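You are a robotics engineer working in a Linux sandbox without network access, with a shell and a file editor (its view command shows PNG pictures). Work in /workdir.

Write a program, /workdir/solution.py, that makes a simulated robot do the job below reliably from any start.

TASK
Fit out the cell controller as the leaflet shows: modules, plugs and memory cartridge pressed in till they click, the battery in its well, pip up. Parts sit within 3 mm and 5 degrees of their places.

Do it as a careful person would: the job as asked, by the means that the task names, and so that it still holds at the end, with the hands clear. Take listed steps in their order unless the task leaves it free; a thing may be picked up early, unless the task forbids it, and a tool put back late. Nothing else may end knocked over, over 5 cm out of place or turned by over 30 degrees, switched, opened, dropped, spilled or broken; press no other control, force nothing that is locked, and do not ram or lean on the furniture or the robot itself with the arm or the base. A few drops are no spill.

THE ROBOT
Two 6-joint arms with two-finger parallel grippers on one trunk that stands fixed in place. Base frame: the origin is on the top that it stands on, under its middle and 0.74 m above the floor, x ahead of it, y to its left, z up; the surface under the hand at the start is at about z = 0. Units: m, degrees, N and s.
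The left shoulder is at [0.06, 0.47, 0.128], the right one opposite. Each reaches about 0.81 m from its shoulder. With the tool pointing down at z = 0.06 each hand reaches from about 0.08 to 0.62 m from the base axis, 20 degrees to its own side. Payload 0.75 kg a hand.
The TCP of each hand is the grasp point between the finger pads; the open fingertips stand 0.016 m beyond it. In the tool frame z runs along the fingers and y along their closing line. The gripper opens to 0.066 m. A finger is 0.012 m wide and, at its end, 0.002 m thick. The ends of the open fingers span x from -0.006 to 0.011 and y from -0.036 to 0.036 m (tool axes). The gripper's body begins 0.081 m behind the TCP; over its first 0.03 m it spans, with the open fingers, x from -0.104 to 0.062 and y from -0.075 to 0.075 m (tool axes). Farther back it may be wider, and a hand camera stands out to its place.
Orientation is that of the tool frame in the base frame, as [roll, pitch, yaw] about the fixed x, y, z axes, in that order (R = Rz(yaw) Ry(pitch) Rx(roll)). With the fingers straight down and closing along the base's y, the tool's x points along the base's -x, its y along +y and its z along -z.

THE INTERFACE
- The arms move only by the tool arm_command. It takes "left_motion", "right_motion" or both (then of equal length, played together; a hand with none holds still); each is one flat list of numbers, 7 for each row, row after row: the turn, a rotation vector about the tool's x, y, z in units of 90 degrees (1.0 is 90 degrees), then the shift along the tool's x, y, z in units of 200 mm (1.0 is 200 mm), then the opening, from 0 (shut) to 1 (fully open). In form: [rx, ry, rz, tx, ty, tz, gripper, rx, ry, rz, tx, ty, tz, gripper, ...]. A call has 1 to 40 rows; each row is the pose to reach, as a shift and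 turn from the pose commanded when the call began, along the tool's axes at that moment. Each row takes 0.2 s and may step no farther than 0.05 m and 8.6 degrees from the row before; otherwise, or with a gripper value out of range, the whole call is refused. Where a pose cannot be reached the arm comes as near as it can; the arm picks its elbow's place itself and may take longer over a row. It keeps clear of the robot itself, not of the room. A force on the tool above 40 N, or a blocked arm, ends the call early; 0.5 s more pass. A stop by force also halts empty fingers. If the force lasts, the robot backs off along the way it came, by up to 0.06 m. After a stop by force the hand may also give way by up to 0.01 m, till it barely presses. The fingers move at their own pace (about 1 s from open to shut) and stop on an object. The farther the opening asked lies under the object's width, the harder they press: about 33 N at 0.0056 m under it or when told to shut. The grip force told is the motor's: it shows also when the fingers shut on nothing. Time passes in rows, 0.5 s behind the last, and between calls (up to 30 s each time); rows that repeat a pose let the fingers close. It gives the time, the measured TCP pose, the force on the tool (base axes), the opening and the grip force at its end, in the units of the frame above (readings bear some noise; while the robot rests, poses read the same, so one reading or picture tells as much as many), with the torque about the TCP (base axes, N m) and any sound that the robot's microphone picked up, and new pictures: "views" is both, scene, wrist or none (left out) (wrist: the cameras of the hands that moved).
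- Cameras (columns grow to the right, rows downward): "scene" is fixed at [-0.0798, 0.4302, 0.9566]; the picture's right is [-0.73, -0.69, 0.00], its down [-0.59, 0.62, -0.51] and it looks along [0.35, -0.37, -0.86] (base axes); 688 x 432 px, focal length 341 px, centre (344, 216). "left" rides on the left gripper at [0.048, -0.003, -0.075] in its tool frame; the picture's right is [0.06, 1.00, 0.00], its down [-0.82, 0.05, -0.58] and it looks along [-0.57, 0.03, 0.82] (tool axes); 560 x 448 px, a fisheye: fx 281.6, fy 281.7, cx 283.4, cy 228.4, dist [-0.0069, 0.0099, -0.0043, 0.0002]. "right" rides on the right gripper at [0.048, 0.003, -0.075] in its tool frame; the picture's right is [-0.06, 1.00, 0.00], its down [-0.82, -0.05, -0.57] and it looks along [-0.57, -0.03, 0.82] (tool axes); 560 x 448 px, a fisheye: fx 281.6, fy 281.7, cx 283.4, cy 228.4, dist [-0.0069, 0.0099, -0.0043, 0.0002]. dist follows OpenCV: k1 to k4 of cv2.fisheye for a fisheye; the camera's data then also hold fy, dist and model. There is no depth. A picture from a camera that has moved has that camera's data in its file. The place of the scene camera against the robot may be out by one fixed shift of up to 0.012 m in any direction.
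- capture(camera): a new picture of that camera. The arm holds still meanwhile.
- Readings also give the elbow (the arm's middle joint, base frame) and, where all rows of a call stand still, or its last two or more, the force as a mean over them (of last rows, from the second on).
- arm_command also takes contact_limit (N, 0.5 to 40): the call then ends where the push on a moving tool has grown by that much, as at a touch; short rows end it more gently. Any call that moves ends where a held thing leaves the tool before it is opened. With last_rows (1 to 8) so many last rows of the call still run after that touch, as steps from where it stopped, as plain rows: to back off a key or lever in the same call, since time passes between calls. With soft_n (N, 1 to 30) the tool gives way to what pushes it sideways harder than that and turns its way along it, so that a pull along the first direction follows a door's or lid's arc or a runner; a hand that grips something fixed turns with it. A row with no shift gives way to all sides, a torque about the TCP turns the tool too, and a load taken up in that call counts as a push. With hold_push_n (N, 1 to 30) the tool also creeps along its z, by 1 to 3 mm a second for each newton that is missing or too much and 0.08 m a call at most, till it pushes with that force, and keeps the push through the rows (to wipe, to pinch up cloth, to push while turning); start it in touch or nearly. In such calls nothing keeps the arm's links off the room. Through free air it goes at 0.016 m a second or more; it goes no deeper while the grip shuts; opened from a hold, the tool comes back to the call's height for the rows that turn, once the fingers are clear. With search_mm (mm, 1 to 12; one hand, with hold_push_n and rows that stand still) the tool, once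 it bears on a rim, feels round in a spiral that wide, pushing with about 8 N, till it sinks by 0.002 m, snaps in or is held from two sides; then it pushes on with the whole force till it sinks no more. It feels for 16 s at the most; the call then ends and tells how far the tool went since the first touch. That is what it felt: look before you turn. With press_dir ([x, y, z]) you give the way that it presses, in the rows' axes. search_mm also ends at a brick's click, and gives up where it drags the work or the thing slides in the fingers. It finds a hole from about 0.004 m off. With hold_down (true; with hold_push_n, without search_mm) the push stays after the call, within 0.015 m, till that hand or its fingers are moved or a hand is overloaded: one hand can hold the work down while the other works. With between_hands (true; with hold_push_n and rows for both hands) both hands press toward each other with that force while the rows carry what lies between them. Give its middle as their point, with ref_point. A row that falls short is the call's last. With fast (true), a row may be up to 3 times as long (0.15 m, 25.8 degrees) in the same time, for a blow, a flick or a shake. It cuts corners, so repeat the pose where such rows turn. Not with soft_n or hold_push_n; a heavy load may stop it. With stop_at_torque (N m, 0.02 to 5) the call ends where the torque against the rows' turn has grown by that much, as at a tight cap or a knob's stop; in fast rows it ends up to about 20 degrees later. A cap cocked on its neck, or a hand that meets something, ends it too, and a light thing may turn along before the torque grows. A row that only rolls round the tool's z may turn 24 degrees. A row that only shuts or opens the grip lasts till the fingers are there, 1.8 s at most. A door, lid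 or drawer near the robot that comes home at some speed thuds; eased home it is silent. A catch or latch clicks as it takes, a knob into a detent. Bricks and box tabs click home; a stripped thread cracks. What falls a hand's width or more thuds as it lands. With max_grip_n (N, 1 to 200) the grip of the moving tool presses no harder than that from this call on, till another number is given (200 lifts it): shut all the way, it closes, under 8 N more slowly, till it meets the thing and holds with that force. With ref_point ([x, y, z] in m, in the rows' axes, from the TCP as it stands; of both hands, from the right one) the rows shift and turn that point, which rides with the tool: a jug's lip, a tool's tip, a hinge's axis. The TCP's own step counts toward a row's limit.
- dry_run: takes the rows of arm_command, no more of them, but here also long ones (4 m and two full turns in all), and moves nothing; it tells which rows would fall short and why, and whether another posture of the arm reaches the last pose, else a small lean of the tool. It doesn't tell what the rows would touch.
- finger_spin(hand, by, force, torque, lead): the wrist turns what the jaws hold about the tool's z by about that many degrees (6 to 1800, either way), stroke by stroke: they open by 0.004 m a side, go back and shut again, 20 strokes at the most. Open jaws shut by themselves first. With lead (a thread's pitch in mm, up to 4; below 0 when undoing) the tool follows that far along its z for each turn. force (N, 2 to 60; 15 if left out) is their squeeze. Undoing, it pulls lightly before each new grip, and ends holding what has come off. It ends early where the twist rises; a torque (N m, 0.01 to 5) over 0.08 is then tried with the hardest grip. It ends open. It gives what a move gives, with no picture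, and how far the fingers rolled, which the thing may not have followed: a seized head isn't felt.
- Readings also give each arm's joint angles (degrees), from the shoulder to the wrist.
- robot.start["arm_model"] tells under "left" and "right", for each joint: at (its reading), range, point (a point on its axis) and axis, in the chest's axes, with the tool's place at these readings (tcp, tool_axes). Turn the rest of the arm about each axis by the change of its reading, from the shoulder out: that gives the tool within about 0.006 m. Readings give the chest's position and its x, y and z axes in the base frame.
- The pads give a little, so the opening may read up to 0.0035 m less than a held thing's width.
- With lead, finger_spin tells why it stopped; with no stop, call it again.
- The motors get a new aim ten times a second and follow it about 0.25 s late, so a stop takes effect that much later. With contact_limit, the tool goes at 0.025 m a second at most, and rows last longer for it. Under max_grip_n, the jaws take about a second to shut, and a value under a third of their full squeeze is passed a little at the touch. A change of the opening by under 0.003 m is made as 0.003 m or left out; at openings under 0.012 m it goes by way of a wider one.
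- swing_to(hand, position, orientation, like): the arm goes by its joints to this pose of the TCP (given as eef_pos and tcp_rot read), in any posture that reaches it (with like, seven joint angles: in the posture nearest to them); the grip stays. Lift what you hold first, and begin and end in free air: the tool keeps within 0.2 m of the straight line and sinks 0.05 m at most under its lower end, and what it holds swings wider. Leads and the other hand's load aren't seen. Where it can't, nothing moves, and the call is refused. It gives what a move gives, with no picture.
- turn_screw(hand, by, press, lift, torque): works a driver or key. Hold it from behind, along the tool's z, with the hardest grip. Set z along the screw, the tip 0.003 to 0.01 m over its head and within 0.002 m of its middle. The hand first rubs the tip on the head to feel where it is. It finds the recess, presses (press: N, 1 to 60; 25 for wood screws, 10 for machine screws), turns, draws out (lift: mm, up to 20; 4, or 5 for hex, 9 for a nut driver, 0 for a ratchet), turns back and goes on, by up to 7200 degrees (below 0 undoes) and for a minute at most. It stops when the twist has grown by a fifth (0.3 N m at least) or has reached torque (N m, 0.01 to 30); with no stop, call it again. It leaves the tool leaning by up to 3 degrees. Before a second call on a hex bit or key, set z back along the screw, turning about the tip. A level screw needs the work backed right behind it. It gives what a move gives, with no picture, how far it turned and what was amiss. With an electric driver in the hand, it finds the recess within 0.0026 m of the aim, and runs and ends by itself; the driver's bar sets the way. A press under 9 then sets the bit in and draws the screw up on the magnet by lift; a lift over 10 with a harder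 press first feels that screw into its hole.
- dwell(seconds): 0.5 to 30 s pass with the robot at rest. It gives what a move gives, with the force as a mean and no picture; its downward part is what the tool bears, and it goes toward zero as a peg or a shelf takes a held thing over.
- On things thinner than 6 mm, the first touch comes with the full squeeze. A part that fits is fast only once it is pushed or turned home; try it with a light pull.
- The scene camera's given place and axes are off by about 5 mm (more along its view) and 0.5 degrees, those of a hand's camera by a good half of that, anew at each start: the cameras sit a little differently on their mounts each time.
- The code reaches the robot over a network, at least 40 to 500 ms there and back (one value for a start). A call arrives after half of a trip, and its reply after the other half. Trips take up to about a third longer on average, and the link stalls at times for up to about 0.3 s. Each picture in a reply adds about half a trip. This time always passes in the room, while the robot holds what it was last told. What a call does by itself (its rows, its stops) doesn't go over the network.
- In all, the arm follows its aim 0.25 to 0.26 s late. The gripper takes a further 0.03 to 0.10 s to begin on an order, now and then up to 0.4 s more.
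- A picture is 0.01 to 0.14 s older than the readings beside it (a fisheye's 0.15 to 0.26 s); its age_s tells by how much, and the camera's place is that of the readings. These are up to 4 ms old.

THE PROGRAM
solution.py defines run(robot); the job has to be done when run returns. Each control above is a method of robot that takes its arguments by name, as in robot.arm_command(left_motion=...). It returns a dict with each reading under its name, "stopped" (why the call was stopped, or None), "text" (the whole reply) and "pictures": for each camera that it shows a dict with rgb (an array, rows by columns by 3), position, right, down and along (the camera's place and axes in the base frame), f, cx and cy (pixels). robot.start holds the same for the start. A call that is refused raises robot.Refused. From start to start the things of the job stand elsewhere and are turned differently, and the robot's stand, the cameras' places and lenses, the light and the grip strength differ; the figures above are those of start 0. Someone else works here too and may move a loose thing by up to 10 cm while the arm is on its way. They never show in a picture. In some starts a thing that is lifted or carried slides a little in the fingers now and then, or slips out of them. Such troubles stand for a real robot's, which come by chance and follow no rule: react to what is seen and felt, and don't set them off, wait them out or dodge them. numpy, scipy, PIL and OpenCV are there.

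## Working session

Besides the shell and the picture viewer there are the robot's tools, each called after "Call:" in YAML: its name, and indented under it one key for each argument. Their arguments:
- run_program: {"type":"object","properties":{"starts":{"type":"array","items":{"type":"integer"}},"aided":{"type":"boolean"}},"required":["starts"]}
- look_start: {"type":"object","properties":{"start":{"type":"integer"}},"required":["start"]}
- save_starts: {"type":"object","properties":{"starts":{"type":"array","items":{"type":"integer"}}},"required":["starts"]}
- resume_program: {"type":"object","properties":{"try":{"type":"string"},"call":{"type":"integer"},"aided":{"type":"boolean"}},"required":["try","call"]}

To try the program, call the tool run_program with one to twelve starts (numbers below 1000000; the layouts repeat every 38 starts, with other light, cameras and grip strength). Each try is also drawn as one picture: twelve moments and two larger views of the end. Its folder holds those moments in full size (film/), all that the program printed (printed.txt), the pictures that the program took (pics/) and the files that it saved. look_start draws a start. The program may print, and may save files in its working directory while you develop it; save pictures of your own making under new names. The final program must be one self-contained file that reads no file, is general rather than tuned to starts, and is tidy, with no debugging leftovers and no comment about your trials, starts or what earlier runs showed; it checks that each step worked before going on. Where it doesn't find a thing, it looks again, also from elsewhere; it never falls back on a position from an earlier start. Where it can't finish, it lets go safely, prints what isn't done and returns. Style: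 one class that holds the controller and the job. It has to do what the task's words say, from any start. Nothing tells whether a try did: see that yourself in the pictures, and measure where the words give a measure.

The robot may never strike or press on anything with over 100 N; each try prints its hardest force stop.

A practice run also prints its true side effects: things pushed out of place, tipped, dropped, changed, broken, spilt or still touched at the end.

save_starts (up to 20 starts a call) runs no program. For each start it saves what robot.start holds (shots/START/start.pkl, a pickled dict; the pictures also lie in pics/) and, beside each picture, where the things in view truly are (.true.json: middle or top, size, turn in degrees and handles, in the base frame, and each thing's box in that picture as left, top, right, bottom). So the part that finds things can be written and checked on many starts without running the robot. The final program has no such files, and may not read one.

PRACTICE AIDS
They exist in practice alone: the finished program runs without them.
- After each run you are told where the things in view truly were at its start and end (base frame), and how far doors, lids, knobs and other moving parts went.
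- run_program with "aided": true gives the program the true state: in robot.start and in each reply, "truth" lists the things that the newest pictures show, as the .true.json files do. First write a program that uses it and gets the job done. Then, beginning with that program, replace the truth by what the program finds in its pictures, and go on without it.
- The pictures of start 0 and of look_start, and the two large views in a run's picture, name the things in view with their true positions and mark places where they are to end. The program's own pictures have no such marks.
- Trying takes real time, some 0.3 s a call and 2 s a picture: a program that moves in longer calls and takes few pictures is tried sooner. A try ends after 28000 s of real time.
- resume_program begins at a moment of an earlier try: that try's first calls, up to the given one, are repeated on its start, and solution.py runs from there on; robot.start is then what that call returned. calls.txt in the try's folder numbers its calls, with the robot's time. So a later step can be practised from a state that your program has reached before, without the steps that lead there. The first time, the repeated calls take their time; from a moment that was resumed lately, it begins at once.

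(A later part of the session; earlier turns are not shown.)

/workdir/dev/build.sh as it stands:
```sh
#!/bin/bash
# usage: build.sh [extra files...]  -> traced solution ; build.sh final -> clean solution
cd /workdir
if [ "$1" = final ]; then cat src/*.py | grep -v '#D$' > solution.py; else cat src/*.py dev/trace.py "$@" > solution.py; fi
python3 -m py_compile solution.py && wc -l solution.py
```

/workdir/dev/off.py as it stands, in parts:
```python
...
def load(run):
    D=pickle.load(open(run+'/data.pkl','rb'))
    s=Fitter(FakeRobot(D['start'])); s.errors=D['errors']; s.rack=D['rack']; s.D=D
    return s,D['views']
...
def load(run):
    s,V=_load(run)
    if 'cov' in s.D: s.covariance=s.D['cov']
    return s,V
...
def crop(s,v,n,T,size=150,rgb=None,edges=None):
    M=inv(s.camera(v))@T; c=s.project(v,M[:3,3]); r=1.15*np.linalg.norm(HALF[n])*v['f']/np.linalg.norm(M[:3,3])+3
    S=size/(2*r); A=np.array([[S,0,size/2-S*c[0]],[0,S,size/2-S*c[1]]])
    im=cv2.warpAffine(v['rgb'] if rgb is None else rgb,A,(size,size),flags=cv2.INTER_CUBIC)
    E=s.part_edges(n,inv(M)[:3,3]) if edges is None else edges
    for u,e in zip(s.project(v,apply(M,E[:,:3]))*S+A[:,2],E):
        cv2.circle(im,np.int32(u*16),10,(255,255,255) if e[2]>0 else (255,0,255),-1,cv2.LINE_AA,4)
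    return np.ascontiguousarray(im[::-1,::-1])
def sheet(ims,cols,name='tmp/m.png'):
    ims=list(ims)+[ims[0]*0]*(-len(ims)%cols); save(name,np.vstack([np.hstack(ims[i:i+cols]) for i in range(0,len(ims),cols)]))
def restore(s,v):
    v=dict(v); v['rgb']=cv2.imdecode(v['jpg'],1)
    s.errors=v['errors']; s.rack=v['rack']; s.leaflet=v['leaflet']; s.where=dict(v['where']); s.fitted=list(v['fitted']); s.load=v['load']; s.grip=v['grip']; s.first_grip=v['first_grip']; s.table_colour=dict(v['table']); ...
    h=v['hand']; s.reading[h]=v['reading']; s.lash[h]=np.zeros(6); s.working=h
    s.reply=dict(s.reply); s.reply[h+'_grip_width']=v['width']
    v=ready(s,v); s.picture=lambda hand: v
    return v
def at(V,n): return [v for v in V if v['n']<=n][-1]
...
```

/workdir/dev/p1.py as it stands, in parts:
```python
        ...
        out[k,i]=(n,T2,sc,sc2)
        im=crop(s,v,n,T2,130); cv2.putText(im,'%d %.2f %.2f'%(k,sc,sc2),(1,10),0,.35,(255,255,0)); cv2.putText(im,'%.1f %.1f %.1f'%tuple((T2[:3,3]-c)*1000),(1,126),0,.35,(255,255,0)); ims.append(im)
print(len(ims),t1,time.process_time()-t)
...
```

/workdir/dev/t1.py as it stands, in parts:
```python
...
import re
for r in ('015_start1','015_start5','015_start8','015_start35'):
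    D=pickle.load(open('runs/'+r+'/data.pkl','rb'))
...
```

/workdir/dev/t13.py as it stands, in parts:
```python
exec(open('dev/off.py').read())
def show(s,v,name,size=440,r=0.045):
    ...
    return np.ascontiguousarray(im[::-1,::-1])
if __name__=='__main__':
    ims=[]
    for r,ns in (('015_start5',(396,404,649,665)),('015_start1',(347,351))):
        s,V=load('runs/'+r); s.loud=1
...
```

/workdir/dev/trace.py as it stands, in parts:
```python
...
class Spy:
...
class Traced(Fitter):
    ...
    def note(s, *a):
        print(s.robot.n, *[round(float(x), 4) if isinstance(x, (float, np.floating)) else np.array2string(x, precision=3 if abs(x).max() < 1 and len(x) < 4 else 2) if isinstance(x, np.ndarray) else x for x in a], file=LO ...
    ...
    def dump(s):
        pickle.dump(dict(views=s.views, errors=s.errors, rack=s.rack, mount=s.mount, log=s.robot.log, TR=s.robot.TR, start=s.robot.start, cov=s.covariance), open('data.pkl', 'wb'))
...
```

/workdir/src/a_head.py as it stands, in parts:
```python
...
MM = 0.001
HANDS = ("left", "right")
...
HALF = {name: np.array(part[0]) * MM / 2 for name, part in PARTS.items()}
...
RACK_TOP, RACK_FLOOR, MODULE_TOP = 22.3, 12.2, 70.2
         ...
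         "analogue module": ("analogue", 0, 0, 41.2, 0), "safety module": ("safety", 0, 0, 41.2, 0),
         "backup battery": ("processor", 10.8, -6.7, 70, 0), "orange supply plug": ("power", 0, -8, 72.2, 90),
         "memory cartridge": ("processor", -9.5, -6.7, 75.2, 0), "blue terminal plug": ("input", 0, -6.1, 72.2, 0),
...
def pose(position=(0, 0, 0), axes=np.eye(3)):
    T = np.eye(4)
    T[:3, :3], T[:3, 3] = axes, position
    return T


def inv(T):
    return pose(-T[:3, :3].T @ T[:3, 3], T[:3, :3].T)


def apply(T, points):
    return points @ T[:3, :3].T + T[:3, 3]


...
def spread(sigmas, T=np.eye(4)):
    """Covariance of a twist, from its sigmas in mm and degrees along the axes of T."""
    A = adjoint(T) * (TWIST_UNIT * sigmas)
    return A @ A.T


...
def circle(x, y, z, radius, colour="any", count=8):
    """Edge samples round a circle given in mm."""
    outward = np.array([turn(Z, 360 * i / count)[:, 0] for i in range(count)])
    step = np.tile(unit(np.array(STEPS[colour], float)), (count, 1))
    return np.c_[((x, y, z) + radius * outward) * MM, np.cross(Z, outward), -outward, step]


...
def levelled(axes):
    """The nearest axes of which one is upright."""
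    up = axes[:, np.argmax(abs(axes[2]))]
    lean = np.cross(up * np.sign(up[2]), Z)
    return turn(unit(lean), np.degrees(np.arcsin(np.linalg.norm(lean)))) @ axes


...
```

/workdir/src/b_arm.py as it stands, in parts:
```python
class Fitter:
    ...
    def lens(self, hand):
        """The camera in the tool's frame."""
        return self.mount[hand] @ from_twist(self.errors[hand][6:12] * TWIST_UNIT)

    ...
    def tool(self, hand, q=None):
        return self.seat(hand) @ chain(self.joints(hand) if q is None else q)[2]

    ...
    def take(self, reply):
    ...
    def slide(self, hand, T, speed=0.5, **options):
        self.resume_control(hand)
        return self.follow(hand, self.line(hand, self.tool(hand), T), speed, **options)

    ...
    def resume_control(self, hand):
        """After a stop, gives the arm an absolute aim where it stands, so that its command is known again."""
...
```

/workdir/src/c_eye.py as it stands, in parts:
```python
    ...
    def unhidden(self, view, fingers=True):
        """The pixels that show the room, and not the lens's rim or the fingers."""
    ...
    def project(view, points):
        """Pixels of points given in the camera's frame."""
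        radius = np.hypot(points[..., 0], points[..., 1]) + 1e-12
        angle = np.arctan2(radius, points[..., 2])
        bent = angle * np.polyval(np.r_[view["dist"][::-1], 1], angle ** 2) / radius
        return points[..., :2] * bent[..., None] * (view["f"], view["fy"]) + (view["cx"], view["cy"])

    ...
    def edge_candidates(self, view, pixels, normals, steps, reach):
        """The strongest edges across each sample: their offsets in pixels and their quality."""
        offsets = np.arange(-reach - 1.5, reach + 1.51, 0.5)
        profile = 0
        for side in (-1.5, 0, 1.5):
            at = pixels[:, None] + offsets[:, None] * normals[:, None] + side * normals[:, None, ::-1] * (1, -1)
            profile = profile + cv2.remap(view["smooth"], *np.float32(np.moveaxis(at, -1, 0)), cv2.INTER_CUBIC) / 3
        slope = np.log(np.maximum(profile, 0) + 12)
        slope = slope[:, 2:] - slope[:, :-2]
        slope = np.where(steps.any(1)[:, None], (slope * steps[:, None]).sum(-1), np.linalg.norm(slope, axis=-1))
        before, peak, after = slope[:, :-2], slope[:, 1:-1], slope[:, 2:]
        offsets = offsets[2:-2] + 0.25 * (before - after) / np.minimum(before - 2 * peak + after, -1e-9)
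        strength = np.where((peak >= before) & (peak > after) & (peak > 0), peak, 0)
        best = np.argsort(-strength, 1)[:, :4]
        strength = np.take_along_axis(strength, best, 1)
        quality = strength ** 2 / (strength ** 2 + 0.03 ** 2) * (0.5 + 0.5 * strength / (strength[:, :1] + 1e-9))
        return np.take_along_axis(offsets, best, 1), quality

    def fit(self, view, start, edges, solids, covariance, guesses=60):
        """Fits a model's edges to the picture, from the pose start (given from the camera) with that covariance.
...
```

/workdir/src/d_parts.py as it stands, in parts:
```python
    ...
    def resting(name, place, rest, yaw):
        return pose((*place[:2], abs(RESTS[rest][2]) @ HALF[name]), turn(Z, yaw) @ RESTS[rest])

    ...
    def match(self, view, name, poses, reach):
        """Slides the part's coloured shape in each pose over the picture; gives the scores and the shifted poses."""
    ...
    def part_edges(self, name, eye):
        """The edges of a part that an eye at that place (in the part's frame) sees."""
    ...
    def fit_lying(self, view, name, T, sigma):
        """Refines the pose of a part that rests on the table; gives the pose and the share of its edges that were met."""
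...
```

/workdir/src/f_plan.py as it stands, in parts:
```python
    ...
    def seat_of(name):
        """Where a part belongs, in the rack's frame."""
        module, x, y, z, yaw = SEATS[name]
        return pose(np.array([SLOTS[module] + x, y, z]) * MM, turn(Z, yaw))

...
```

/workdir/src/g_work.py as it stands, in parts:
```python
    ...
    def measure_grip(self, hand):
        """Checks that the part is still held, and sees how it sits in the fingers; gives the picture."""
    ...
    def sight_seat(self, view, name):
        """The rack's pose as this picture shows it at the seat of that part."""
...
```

View /workdir/tmp/m.png

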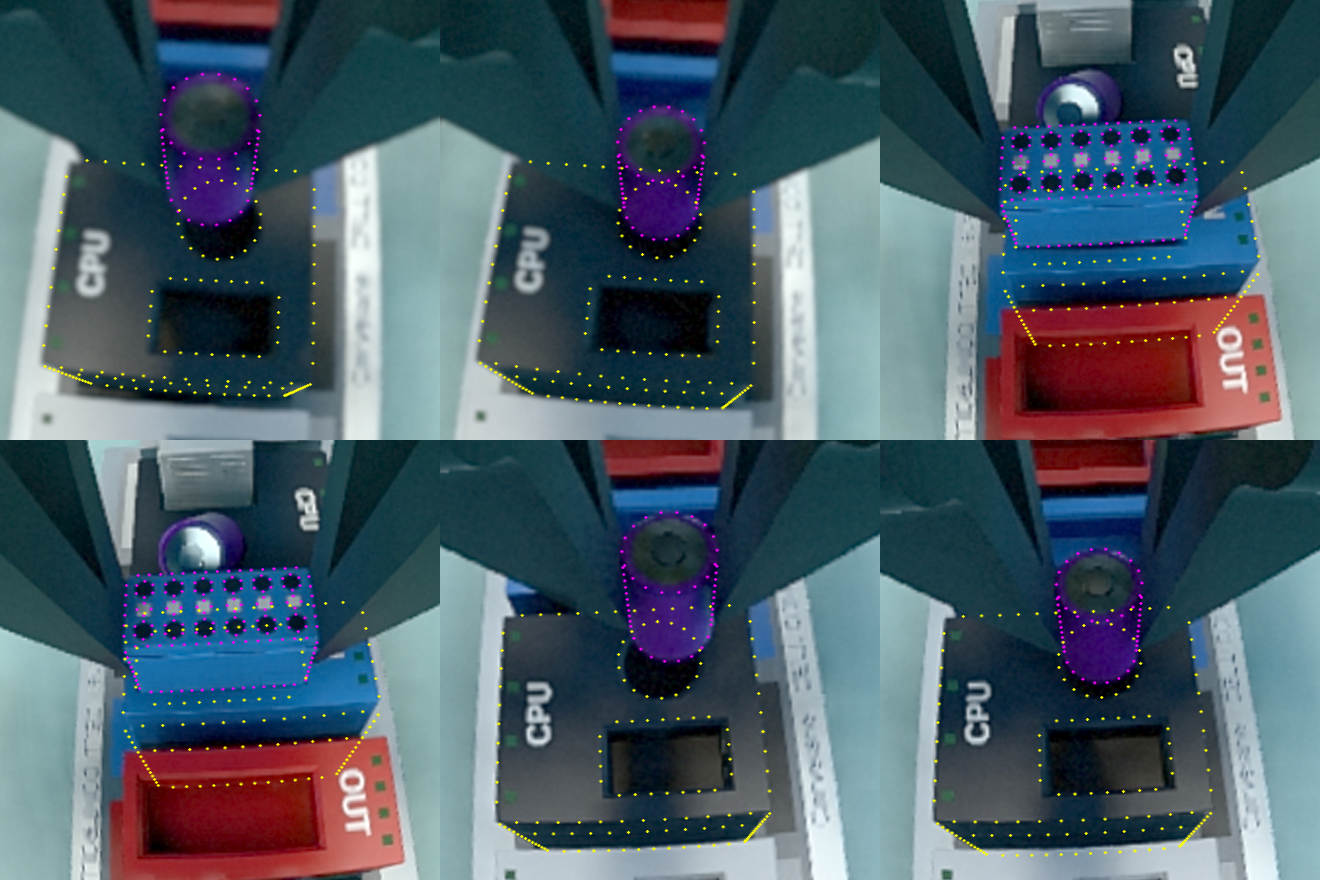

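```bash
cd /workdir && cat > dev/mkres.py <<'E'
# usage: mkres.py run call body.py -> traced solution that resumes with the logged state
import sys, pickle, base64, subprocess, zlib
D=pickle.load(open('runs/'+sys.argv[1]+'/data.pkl','rb')); n=int(sys.argv[2])
v=[v for v in D['views'] if v['n']<=n][-1]
start=dict(D['start']); start['pictures']={k:{a:(b if a!='rgb' else b[:,:,:1]*0) for a,b in p.items()} for k,p in start['pictures'].items()}
S=dict(start=start,cov=D['cov'],v={k:x for k,x in v.items() if k!='jpg'})
open('tmp/res.py','w').write('''
import base64, zlib
STATE = pickle.loads(zlib.decompress(base64.b64decode(%r)))
def resumed(robot):
    spy = Spy(robot); now = robot.start; spy.start = STATE['start']; v = STATE['v']; spy.n = %d; spy.TR = dict(v['truth'])
    s = Traced(spy); s.take(now); s.covariance = STATE['cov']
    s.errors, s.rack, s.leaflet, s.where, s.fitted, s.load, s.grip, s.first_grip, s.table_colour, s.tumbled, s.working = [v[k] for k in 'errors rack leaflet where fitted load grip first_grip table tumbled hand'.split()]
    s.opening = {h: 0.0 if s.load and h == s.working else min(1.0, now[h + '_grip_width'] / 0.066) for h in HANDS}
    s.origin = s.load and s.resting(s.load, apply(s.rack, np.array([0, -0.1, 0])), 'upright', 0)
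    return s
def run(robot):
    s = resumed(robot)
    try: body(s)
    except Exception: s.note(traceback.format_exc()); print('exception')
    finally: s.note('END t=%%.0f cpu=%%.0f' %% (s.robot.t, time.process_time())); s.dump()
'''%(base64.b64encode(zlib.compress(pickle.dumps(S))),n))
subprocess.run(['dev/build.sh','tmp/res.py',sys.argv[3]])
E
cat > dev/b1.py <<'E'

def body(s):
    h = s.working; name = s.load; goal = s.rack @ s.seat_of(name)
    if 'battery' in name: goal = pose(goal[:3, 3], levelled((s.tool(h) @ s.grip)[:3, :3]))
    entry = (RACK_TOP if "module" in name else MODULE_TOP) * MM + HALF[name][2] - goal[2, 3]
    s.resume_control(h)
    for off in OFFS:
        s.slide(h, pose((entry + 0.012) * Z) @ goal @ inv(s.grip), views='wrist')
        view = s.measure_grip(h); seen = s.sight_seat(view, name) @ inv(s.rack) @ goal
        s.slide(h, pose((off[0] * MM, off[1] * MM, entry + 0.003)) @ seen @ inv(s.grip), 0.2, views='wrist')
        view = s.measure_grip(h); seen = s.sight_seat(view, name) @ inv(s.rack) @ goal
        s.note('before', (s.tool(h) @ s.grip - seen)[:3, 3] / MM - (0, 0, entry / MM))
        t = s.robot.t
        s.take(s.robot.arm_command(**{h + '_motion': [0, 0, 0, 0, 0, 0, 0.0] * 10}, hold_push_n=PUSH, search_mm=4, views='wrist')); s.adrift.add(h)
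        s.note(' | '.join(l for l in s.reply['text'].split('\n') if not re.match(r'(t:|left_|right_|chest|left joints|right joints|truth)', l)), 'dt %.1f' % (s.robot.t - t), s.reply[h + '_force'])
        s.measure_grip(h)
        s.note('after', (s.tool(h) @ s.grip - seen)[:3, 3] / MM - (0, 0, entry / MM))
        s.slide(h, pose(0.02 * Z) @ s.tool(h), 0.2)
OFFS = [(2, 0), (0, 2), (-2, 0), (0, -2), (0, 0), (2, 2)]; PUSH = 6
E
python3 dev/mkres.py 015_start1 351 dev/b1.py
```

```text
1575 solution.py
```

Call:
resume_program:
  try: "015_start1"
  call: 351
  aided: true

```text
start 1: the program ran to its end; ended at 954 s after 31 calls; force stops 0; side effects: plc battery is still touched; picture: runs/020_start1/film.png
truly, at the start (base frame, m): backup battery middle [0.118, 0.17, 0.013], turned -84.0 degrees; power module middle [0.35, 0.156, 0.022], turned -74.0 degrees; processor module middle [0.43, 0.332, 0.022], turned -140.0 degrees; input module middle [0.284, 0.252, 0.013], turned 108.0 degrees; output module middle [0.287, -0.261, 0.013], turned 150.0 degrees; analogue module middle [0.407, -0.375, 0.013], turned 20.0 degrees; safety module middle [0.401, -0.189, 0.013], turned 74.0 degrees; blue terminal plug middle [0.393, -0.273, 0.007], turned 173.0 degrees; red terminal plug middle [0.253, 0.133, 0.007], turned 151.0 degrees; green terminal plug middle [0.124, -0.351, 0.007], turned -166.0 degrees; yellow terminal plug middle [0.329, -0.464, 0.007], turned -9.0 degrees; orange supply plug middle [0.358, 0.282, 0.007], turned 57.0 degrees; memory cartridge middle [0.183, 0.244, 0.006], turned 109.0 degrees; leaflet middle [0.569, -0.033, 0.133], turned -92.0 degrees
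truly, at the end (base frame, m): backup battery middle [0.294, -0.02, 0.104], turned -128.0 degrees; power module middle [0.295, 0.016, 0.041], turned -90.0 degrees; processor module middle [0.295, -0.032, 0.041], turned -90.0 degrees; input module middle [0.295, -0.073, 0.041], turned -90.0 degrees; output module middle [0.295, -0.104, 0.041], turned -90.0 degrees; analogue module middle [0.295, -0.134, 0.041], turned -90.0 degrees; safety module middle [0.295, -0.166, 0.041], turned -90.0 degrees; blue terminal plug middle [0.393, -0.273, 0.007], turned 173.0 degrees; red terminal plug middle [0.253, 0.133, 0.007], turned 151.0 degrees; green terminal plug middle [0.124, -0.351, 0.007], turned -166.0 degrees; yellow terminal plug middle [0.329, -0.464, 0.007], turned -9.0 degrees; orange supply plug middle [0.358, 0.282, 0.007], turned 57.0 degrees; memory cartridge middle [0.183, 0.244, 0.006], turned 109.0 degrees; leaflet middle [0.569, -0.033, 0.133], turned -92.0 degrees
```

```bash
cd /workdir && cat $(ls -d runs/02* | tail -1)/log.txt | sed 's/  */ /g'
```

```text
353 grip 0.72 0.66 [ 1.4 0.1 17.7] err [ 0.2 -5.4 -1.2] tilt 0/0
353 seat 0.71 [ 0.93 0.46 -1.06 -0.45 0.37 0.01]
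354 grip 0.66 0.60 [ 1.6 0.2 18. ] err [ 0.9 -4.9 -0.2] tilt 1/1
354 seat 0.70 [ 1. 0.81 0.27 -0.29 0.26 -0.04]
354 before [0.93 0.84 1.94]
355 !! arm_command the right tool went since the first touch: [-0.0005, 0.0008, -0.0067] | stopped in row 10 (right hand): it sank and bears again, or is held from two sides; the commanded pose is now the measured one
355 the right tool went since the first touch: [-0.0005, 0.0008, -0.0067] | stopped in row 10 (right hand): it sank and bears again, or is held from two sides; the commanded pose is now the measured one dt 4.6 [-2.7, -5.7, -1.5]
355 grip 0.52 0.53 SLID [-0.5 -0.2 17.7] err [ 0.2 -7.7 0.5] tilt 1/1
355 after [ 0.25 0.05 -7.42]
358 grip 0.63 0.63 SLID [ 1.4 0.1 17.5] err [ 1.1 -5.9 0.2] tilt 2/2
358 seat 0.70 [ 0.68 1.32 0.02 -0.35 0.21 0.04]
359 grip 0.63 0.60 [ 1.5 0.1 17.7] err [ 0.5 -5.3 -0.9] tilt 0/1
359 seat 0.69 [ 0.74 0.55 -0.38 -0.52 0.31 0.07]
359 before [0.68 1.97 3.93]
360 !! arm_command the right tool went since the first touch: [-0.0023, -0.0042, -0.0081] | stopped in row 10 (right hand): it sank and bears again, or is held from two sides; the commanded pose is now the measured one
360 the right tool went since the first touch: [-0.0023, -0.0042, -0.0081] | stopped in row 10 (right hand): it sank and bears again, or is held from two sides; the commanded pose is now the measured one dt 8.8 [-3.2, -4.1, -2.3]
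360 grip 0.53 0.50 [ 1. -0. 18.1] err [ 0.1 -6.7 -0.8] tilt 0/3
360 after [-0.64 -0.46 -8.06]
363 grip 0.67 0.64 [ 2. 0.1 16.8] err [ 0.4 -4.9 0.2] tilt 1/3
363 seat 0.68 [ 0.53 0.32 -0.52 -0.38 0.29 -0.01]
364 grip 0.64 0.59 [ 2.1 0.1 17. ] err [-0.4 -4.8 0.9] tilt 0/2
364 seat 0.65 [ 0.42 0.3 0.18 -0.39 0.24 -0.03]
364 before [-0.82 -0.91 2.16]
365 the right tool went since the first touch: [0.0006, 0.0025, -0.0002] dt 18.8 [3.5, 4.6, 9.4]
365 grip 0.58 0.54 [ 1.2 -0.1 17.3] err [ 0.2 -6.6 -0.8] tilt 1/2
365 after [-0.23 1.33 -8.59]
368 grip 0.74 0.65 [ 1.4 0.1 16.9] err [ 0.9 -5.2 0.1] tilt 0/1
368 seat 0.63 [ 0.29 1.06 -0.36 -0.35 -0.07 0. ]
369 grip 0.77 0.71 [ 1.4 0.1 16.9] err [ 1.2 -5.3 0. ] tilt 0/1
369 seat 0.62 [ 0.59 0.96 0.36 -0.32 0.04 0.06]
369 before [-0.87 -1.42 3.1 ]
370 !! arm_command the right tool went since the first touch: [0.0003, 0.0058, -0.0076] | stopped in row 10 (right hand): it sank and bears again, or is held from two sides; the commanded pose is now the measured one
370 the right tool went since the first touch: [0.0003, 0.0058, -0.0076] | stopped in row 10 (right hand): it sank and bears again, or is held from two sides; the commanded pose is now the measured one dt 13.3 [-4.1, -5.6, -3.1]
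370 grip 0.56 0.50 [ 1.1 -0.1 16.9] err [ 0.7 -5.2 -2.1] tilt 1/17
370 after [-0.37 3.7 -7.98]
373 grip 0.47 0.56 SLID [-0.9 -0. 16.1] err [-0. -5.8 -0.7] tilt 15/17
373 seat 0.68 [ 0.6 0.6 -0.2 -0.42 0.24 -0.02]
374 grip 0.72 0.66 [-1. 0.2 16.6] err [ 0.4 -5.9 -2. ] tilt 1/2
374 seat 0.68 [ 0.39 0.92 -0.29 -0.26 0.24 0.12]
374 before [-0.51 -1.15 2.64]
375 the right tool went since the first touch: [0.0002, -0.0029, -0.0002] dt 18.9 [3.2, 7.9, 10.6]
375 grip 0.63 0.70 SLID [-6.9 -0.2 23.6] err [ -0.1 -9.4 -10.7] tilt 9/1
375 after [ 2.96 -0.62 -10.09]
378 grip 0.83 0.86 SLID [-13.6 -0.3 32.3] err [ -0.1 -9.1 -22.1] tilt 2/10
378 seat 0.76 [ 0.29 1.05 -0.34 -0.26 0.2 0.1 ]
379 grip 0.93 0.87 [-13.6 -0.3 32.4] err [ -0. -8.4 -20.7] tilt 0/11
379 seat 0.74 [ 0.04 0.73 0.32 -0.23 0.22 0.16]
379 before [1.11 1.96 1.33]
380 !! arm_command the right tool went since the first touch: [0.0015, 0.0093, -0.0013] | stopped in row 10 (right hand): it sank and bears again, or is held from two sides; the commanded pose is now the measured one
380 the right tool went since the first touch: [0.0015, 0.0093, -0.0013] | stopped in row 10 (right hand): it sank and bears again, or is held from two sides; the commanded pose is now the measured one dt 14.6 [-2.3, -3.2, -1.7]
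380 grip 0.63 0.57 [-12.3 -0.2 32.4] err [ 0. -7.2 -22.3] tilt 1/2
380 after [ 6.13 21.13 -22.32]
382 END t=954 cpu=7
```

```bash
cd /workdir && cat > dev/t14.py <<'E'
exec(open('dev/off.py').read())
def showg(s,v,grips,size=264):
    h=v['hand']; name=s.load; M=inv(s.lens(h))@grips[0]; c=s.project(v,M[:3,3]); R=1.3*np.linalg.norm(HALF[name])*v['f']/np.linalg.norm(M[:3,3])+8
    S=size/(2*R); A=np.array([[S,0,size/2-S*c[0]],[0,S,size/2-S*c[1]]])
    g=np.clip(255*(v['rgb']/255.)**0.7,0,255).astype(np.uint8)
    im=cv2.warpAffine(g,A,(size,size),flags=cv2.INTER_CUBIC)
    for grip,col in zip(grips,((255,255,0),(255,0,255))):
        G=inv(s.lens(h))@grip
        for u in s.project(v,apply(G,s.part_edges(name,inv(G)[:3,3])[:,:3]))*S+A[:,2]: cv2.circle(im,np.int32(u*16),12,col,-1,cv2.LINE_AA,4)
    return np.ascontiguousarray(im[::-1,::-1])
if __name__=='__main__':
    ims=[]
    for r,ns in (('015_start5',(194,223,242,298,395,428,450,462,472,481,521,583)),('015_start8',(383,458)),('020_start1',(378,))):
        s,V=load('runs/'+r)
        for n in ns:
            v=restore(s,at(V,n)); g0=s.first_grip; s.measure_grip(v['hand']); ims.append(showg(s,v,[g0,s.grip])); cv2.putText(ims[-1],'%d %.2f %.2f'%(n,*s.gs),(3,14),0,.5,(255,255,255))
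    sheet(ims,5)
E
python3 dev/t14.py
```

```text
(no output)
```

View /workdir/tmp/m.png

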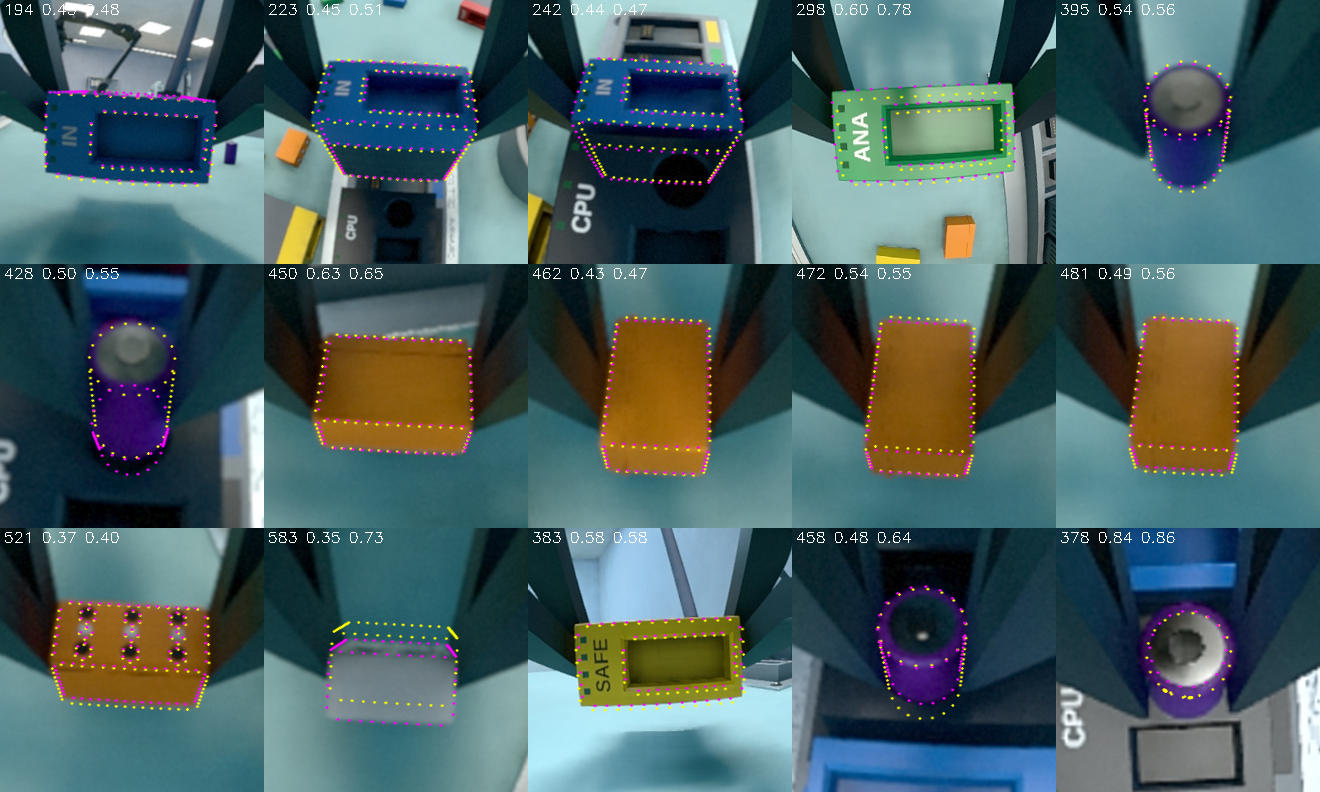

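```bash
cd /workdir && cat > dev/t15.py <<'E'
exec(open('dev/off.py').read())
old=Fitter.edge_candidates
def new(self, view, pixels, normals, steps, reach):
    offsets = np.arange(-reach - 1.5, reach + 1.51, 0.5)
    profile = 0
    for side in (-1.5, 0, 1.5):
        at = pixels[:, None] + offsets[:, None] * normals[:, None] + side * normals[:, None, ::-1] * (1, -1)
        profile = profile + cv2.remap(view["smooth"], *np.float32(np.moveaxis(at, -1, 0)), cv2.INTER_CUBIC) / 3
    level = np.maximum(profile, 0) + 12
    if MODE==1: level = level.mean(1, keepdims=True)
    else: level = cv2.GaussianBlur(level, (0, 1), sigmaX=MODE, borderType=cv2.BORDER_REPLICATE)[:, 1:-1]
    slope = (profile[:, 2:] - profile[:, :-2]) / level
    slope = np.where(steps.any(1)[:, None], (slope * steps[:, None]).sum(-1), np.linalg.norm(slope, axis=-1))
    before, peak, after = slope[:, :-2], slope[:, 1:-1], slope[:, 2:]
    offsets = offsets[2:-2] + 0.25 * (before - after) / np.minimum(before - 2 * peak + after, -1e-9)
    strength = np.where((peak >= before) & (peak > after) & (peak > 0), peak, 0)
    best = np.argsort(-strength, 1)[:, :4]
    strength = np.take_along_axis(strength, best, 1)
    quality = strength ** 2 / (strength ** 2 + 0.03 ** 2) * (0.5 + 0.5 * strength / (strength[:, :1] + 1e-9))
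    return np.take_along_axis(offsets, best, 1), quality
if __name__=='__main__':
  for r in ('015_start5','015_start1','015_start8'):
    s,V=load('runs/'+r); R={}; lastn=-9
    for v in V:
        if v['tag']!='measure_grip': continue
        first=v['n']>lastn+3 or v['load']!=lastl; lastn=v['n']; lastl=v['load']
        if not first or abs(v['grip']-v['first_grip']).max()>0: continue
        v=restore(s,v); h=v['hand']; whole=dict(v,open=s.unhidden(v,False)); lens=s.lens(h); row=[]
        for f,MODE in ((old,0),(new,1),(new,10)):
            Fitter.edge_candidates=f; T=inv(lens)@s.first_grip
            for k in range(2): T,_,sc=s.fit(whole,T,lambda eye:s.part_edges(s.load,eye),[],spread([3,1,3,.4,1,.4],inv(s.first_grip)@pose(.012*Z)),30)
            row+=[(np.linalg.norm(T[:3,3])-np.linalg.norm((inv(lens)@s.first_grip)[:3,3]))*1000,sc]
        R.setdefault((h,s.load),[]).append(row)
    for k,x in R.items(): print(r[4:],k,len(x),np.round(np.mean(x,0),2),np.round(np.std(x,0)[::2],1))
E
time python3 dev/t15.py
```

```text
start5 ('left', 'power module') 5 [-0.04  0.72 -0.02  0.83 -0.04  0.81] [0.4 0.2 0.3]
start5 ('left', 'processor module') 2 [-2.1   0.62 -2.57  0.62 -2.5   0.62] [3.4 3.3 3.3]
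start5 ('left', 'input module') 2 [2.03 0.55 0.81 0.68 0.84 0.64] [0.3 0.5 0.5]
start5 ('right', 'output module') 2 [-0.15  0.7  -0.27  0.84 -0.25  0.83] [0.7 0.7 0.7]
start5 ('right', 'analogue module') 2 [-1.95  0.73 -2.3   0.84 -2.27  0.82] [2.  1.8 1.8]
start5 ('right', 'safety module') 3 [-0.46  0.79 -0.61  0.86 -0.6   0.85] [0.7 0.4 0.4]
start5 ('left', 'backup battery') 1 [5.76 0.59 1.94 0.68 2.21 0.66] [0. 0. 0.]
start5 ('left', 'orange supply plug') 8 [1.32 0.6  0.73 0.79 0.75 0.74] [1.5 0.6 0.7]
start5 ('left', 'memory cartridge') 4 [-0.18  0.78  1.32  0.78  0.99  0.77] [2.  1.7 1.7]
start5 ('right', 'blue terminal plug') 3 [1.26 0.77 1.29 0.88 1.29 0.87] [0.7 0.7 0.7]
start1 ('left', 'power module') 2 [-0.54  0.84 -0.46  0.89 -0.47  0.88] [0.  0.1 0. ]
start1 ('left', 'processor module') 2 [-0.24  0.77 -0.36  0.7  -0.35  0.71] [0.4 0.1 0.2]
start1 ('left', 'input module') 1 [-0.59  0.9  -0.25  0.8  -0.31  0.82] [0. 0. 0.]
start1 ('right', 'input module') 2 [-0.08  0.75 -0.25  0.85 -0.23  0.84] [0.1 0.1 0.1]
start1 ('right', 'output module') 2 [0.47 0.68 0.26 0.85 0.29 0.84] [0. 0. 0.]
start1 ('right', 'analogue module') 3 [-0.16  0.74 -0.49  0.84 -0.46  0.84] [0.5 0.7 0.7]
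start1 ('right', 'safety module') 2 [-0.2   0.82 -0.46  0.87 -0.44  0.86] [0.7 0.2 0.3]
start1 ('left', 'backup battery') 1 [2.61 0.73 3.03 0.7  3.35 0.72] [0. 0. 0.]
start1 ('right', 'backup battery') 1 [1.96 0.71 1.36 0.7  1.6  0.72] [0. 0. 0.]
start1 ('left', 'orange supply plug') 4 [0.44 0.74 0.28 0.87 0.33 0.85] [0.9 0.5 0.6]
start1 ('left', 'memory cartridge') 2 [1.26 0.77 2.51 0.78 2.36 0.78] [0.2 0.9 0.9]
start1 ('right', 'blue terminal plug') 7 [1.45 0.79 1.19 0.86 1.23 0.86] [0.5 0.5 0.5]
start1 ('left', 'red terminal plug') 2 [2.3  0.72 1.94 0.78 2.04 0.78] [0.1 0.4 0.4]
start1 ('right', 'red terminal plug') 1 [-0.01  0.65  0.    0.77  0.03  0.77] [0. 0. 0.]
start8 ('left', 'power module') 3 [-0.98  0.76 -0.85  0.84 -0.88  0.83] [0.1 0.2 0.1]
start8 ('left', 'processor module') 3 [-0.94  0.72 -1.12  0.81 -1.09  0.8 ] [0.2 0.1 0.2]
start8 ('left', 'input module') 3 [-1.16  0.66 -1.79  0.76 -1.78  0.75] [0.2 0.7 0.7]
start8 ('left', 'output module') 3 [0.79 0.71 0.66 0.84 0.68 0.81] [0.8 0.6 0.6]
start8 ('right', 'output module') 1 [-0.8   0.92 -0.42  0.88 -0.55  0.9 ] [0. 0. 0.]
start8 ('right', 'analogue module') 2 [1.2  0.67 0.08 0.83 0.11 0.81] [0.6 0.1 0.1]
start8 ('right', 'safety module') 2 [1.5  0.67 0.44 0.77 0.48 0.74] [1.1 0.3 0.4]
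start8 ('left', 'backup battery') 1 [4.37 0.64 2.73 0.62 3.18 0.65] [0. 0. 0.]
real	0m7.398s
user	0m7.347s
sys	0m0.178s
```

```bash
cd /workdir && for r in 1 5 8 35; do awk '/PLAN/{n=$3" "$4} / shut /{print n, $4, ($3-$4)*1000}' runs/015_start$r/log.txt; done | sort | awk '{k=$1" "$2" "$3; a[k]=a[k]" "$4} END{for(k in a) print k, a[k]}' | sort; grep -h "battery" runs/015_start1/log.txt | head -3;  cat > dev/t16.py <<'E'
exec(open('dev/off.py').read())
s,V=load('runs/015_start1')
v=restore(s,at(V,351)); print(v['truth']['backup battery'],v['truth']['memory cartridge'])
print(V[-1]['truth']['backup battery'])
E
python3 dev/t16.py
```

```text
analogue module 0.052  -0.8 -0.9 -0.9 -0.9 -0.9 -1
analogue module 0.058  -0.6
backup battery 0.014  -1 -1 -1.1 -1.1
blue terminal 0.02  -1.2 -1.2 -1.2 -1.3
blue terminal 0.032  -1 -1 -1.2 -1.2 -1.2 -1.2
input module 0.026  -0.9
input module 0.052  -0.6 -0.8 -0.9 -0.9 -0.9 -1
input module 0.058  -0.7
memory cartridge 0.022  -1.1 -1.1 -1.1 -1.1 -1.1
memory cartridge 0.026  -1.2
orange supply 0.02  -1.2 -1.3 -1.3 -1.3
orange supply 0.03  -1.2 -1.2 -1.2 -1.2 -1.2 -1.2 -1.2 -1.2
output module 0.052  -0.8 -0.9 -0.9 -0.9 -0.9 -1
output module 0.058  -0.7 -0.7
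power module 0.052  -0.5 -0.5 -0.5 -0.5 -0.5 -0.5 -0.6 -0.6 -0.6 -0.6
power module 0.058  -0.3 -0.4
processor module 0.052  -0.5 -0.5 -0.5 -0.6 -0.6 -0.6 -0.8 -0.8 -0.8
red terminal 0.02  -1.2
red terminal 0.032  -1.1 -1.2
safety module 0.052  -0.9 -0.9 -0.9 -0.9 -0.9 -1 -1 -1
43 spot backup battery err [ 5.4 -2.7 -0.5] tilt 0/0 
329 inspect 1.48 1.0 backup battery err [ 5.4 -2.  -0.5] tilt 0/0 
331 PLAN backup battery left tilt 0 [0.123 0.168] [ 0.214 -0.006  0.013] 1 False
{'name': 'backup battery', 'centre': [0.288, -0.044, 0.087], 'size': [0.014, 0.014, 0.025], 'yaw': -129.0, 'tilt': 1, 'foot_top_z': [0.075, 0.1]} {'name': 'memory cartridge', 'centre': [0.183, 0.244, 0.006], 'size': [0.012, 0.022, 0.026], 'yaw': 109.0, 'tilt': 90, 'foot_top_z': [0.0, 0.012]}
{'name': 'backup battery', 'centre': [0.288, -0.042, 0.075], 'size': [0.014, 0.014, 0.025], 'yaw': -132.0, 'tilt': 0, 'foot_top_z': [0.062, 0.087]}
```

```bash
cd /workdir && python3 - <<'E'
import re
p='src/c_eye.py'; t=open(p).read()
t=t.replace('''        slope = np.log(np.maximum(profile, 0) + 12)
        slope = slope[:, 2:] - slope[:, :-2]
''','''        slope = (profile[:, 2:] - profile[:, :-2]) / (profile.mean(1, keepdims=True) + 12)
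''')
open(p,'w').write(t)
p='src/a_head.py'; t=open(p).read()
t=t.replace('10.8, -6.7, 70, 0','10.8, -6.7, 75, 0')
open(p,'w').write(t)
E
cat > dev/t17.py <<'E'
__name__='x'
exec(open('dev/t14.py').read())
ims=[]
for r,ns in (('015_start1',(333,336,345,346,399,430,437,544)),('015_start8',(440,447,452,455))):
    s,V=load('runs/'+r)
    for n in ns:
        v=restore(s,at(V,n))
        if s.load: ims.append(showg(s,v,[s.first_grip],330))
        else:
            name=min(s.where,key=lambda k:np.linalg.norm(s.where[k][:3,3]-s.tool(v['hand'])[:3,3])); T,_=s.fit_lying(v,name,s.where[name],2.5); ims.append(crop(s,v,name,T,330))
        cv2.putText(ims[-1],'%d %s'%(n,v['tag']),(3,14),0,.5,(255,255,255))
sheet(ims,4)
E
python3 dev/t17.py
```

```text
(no output)
```

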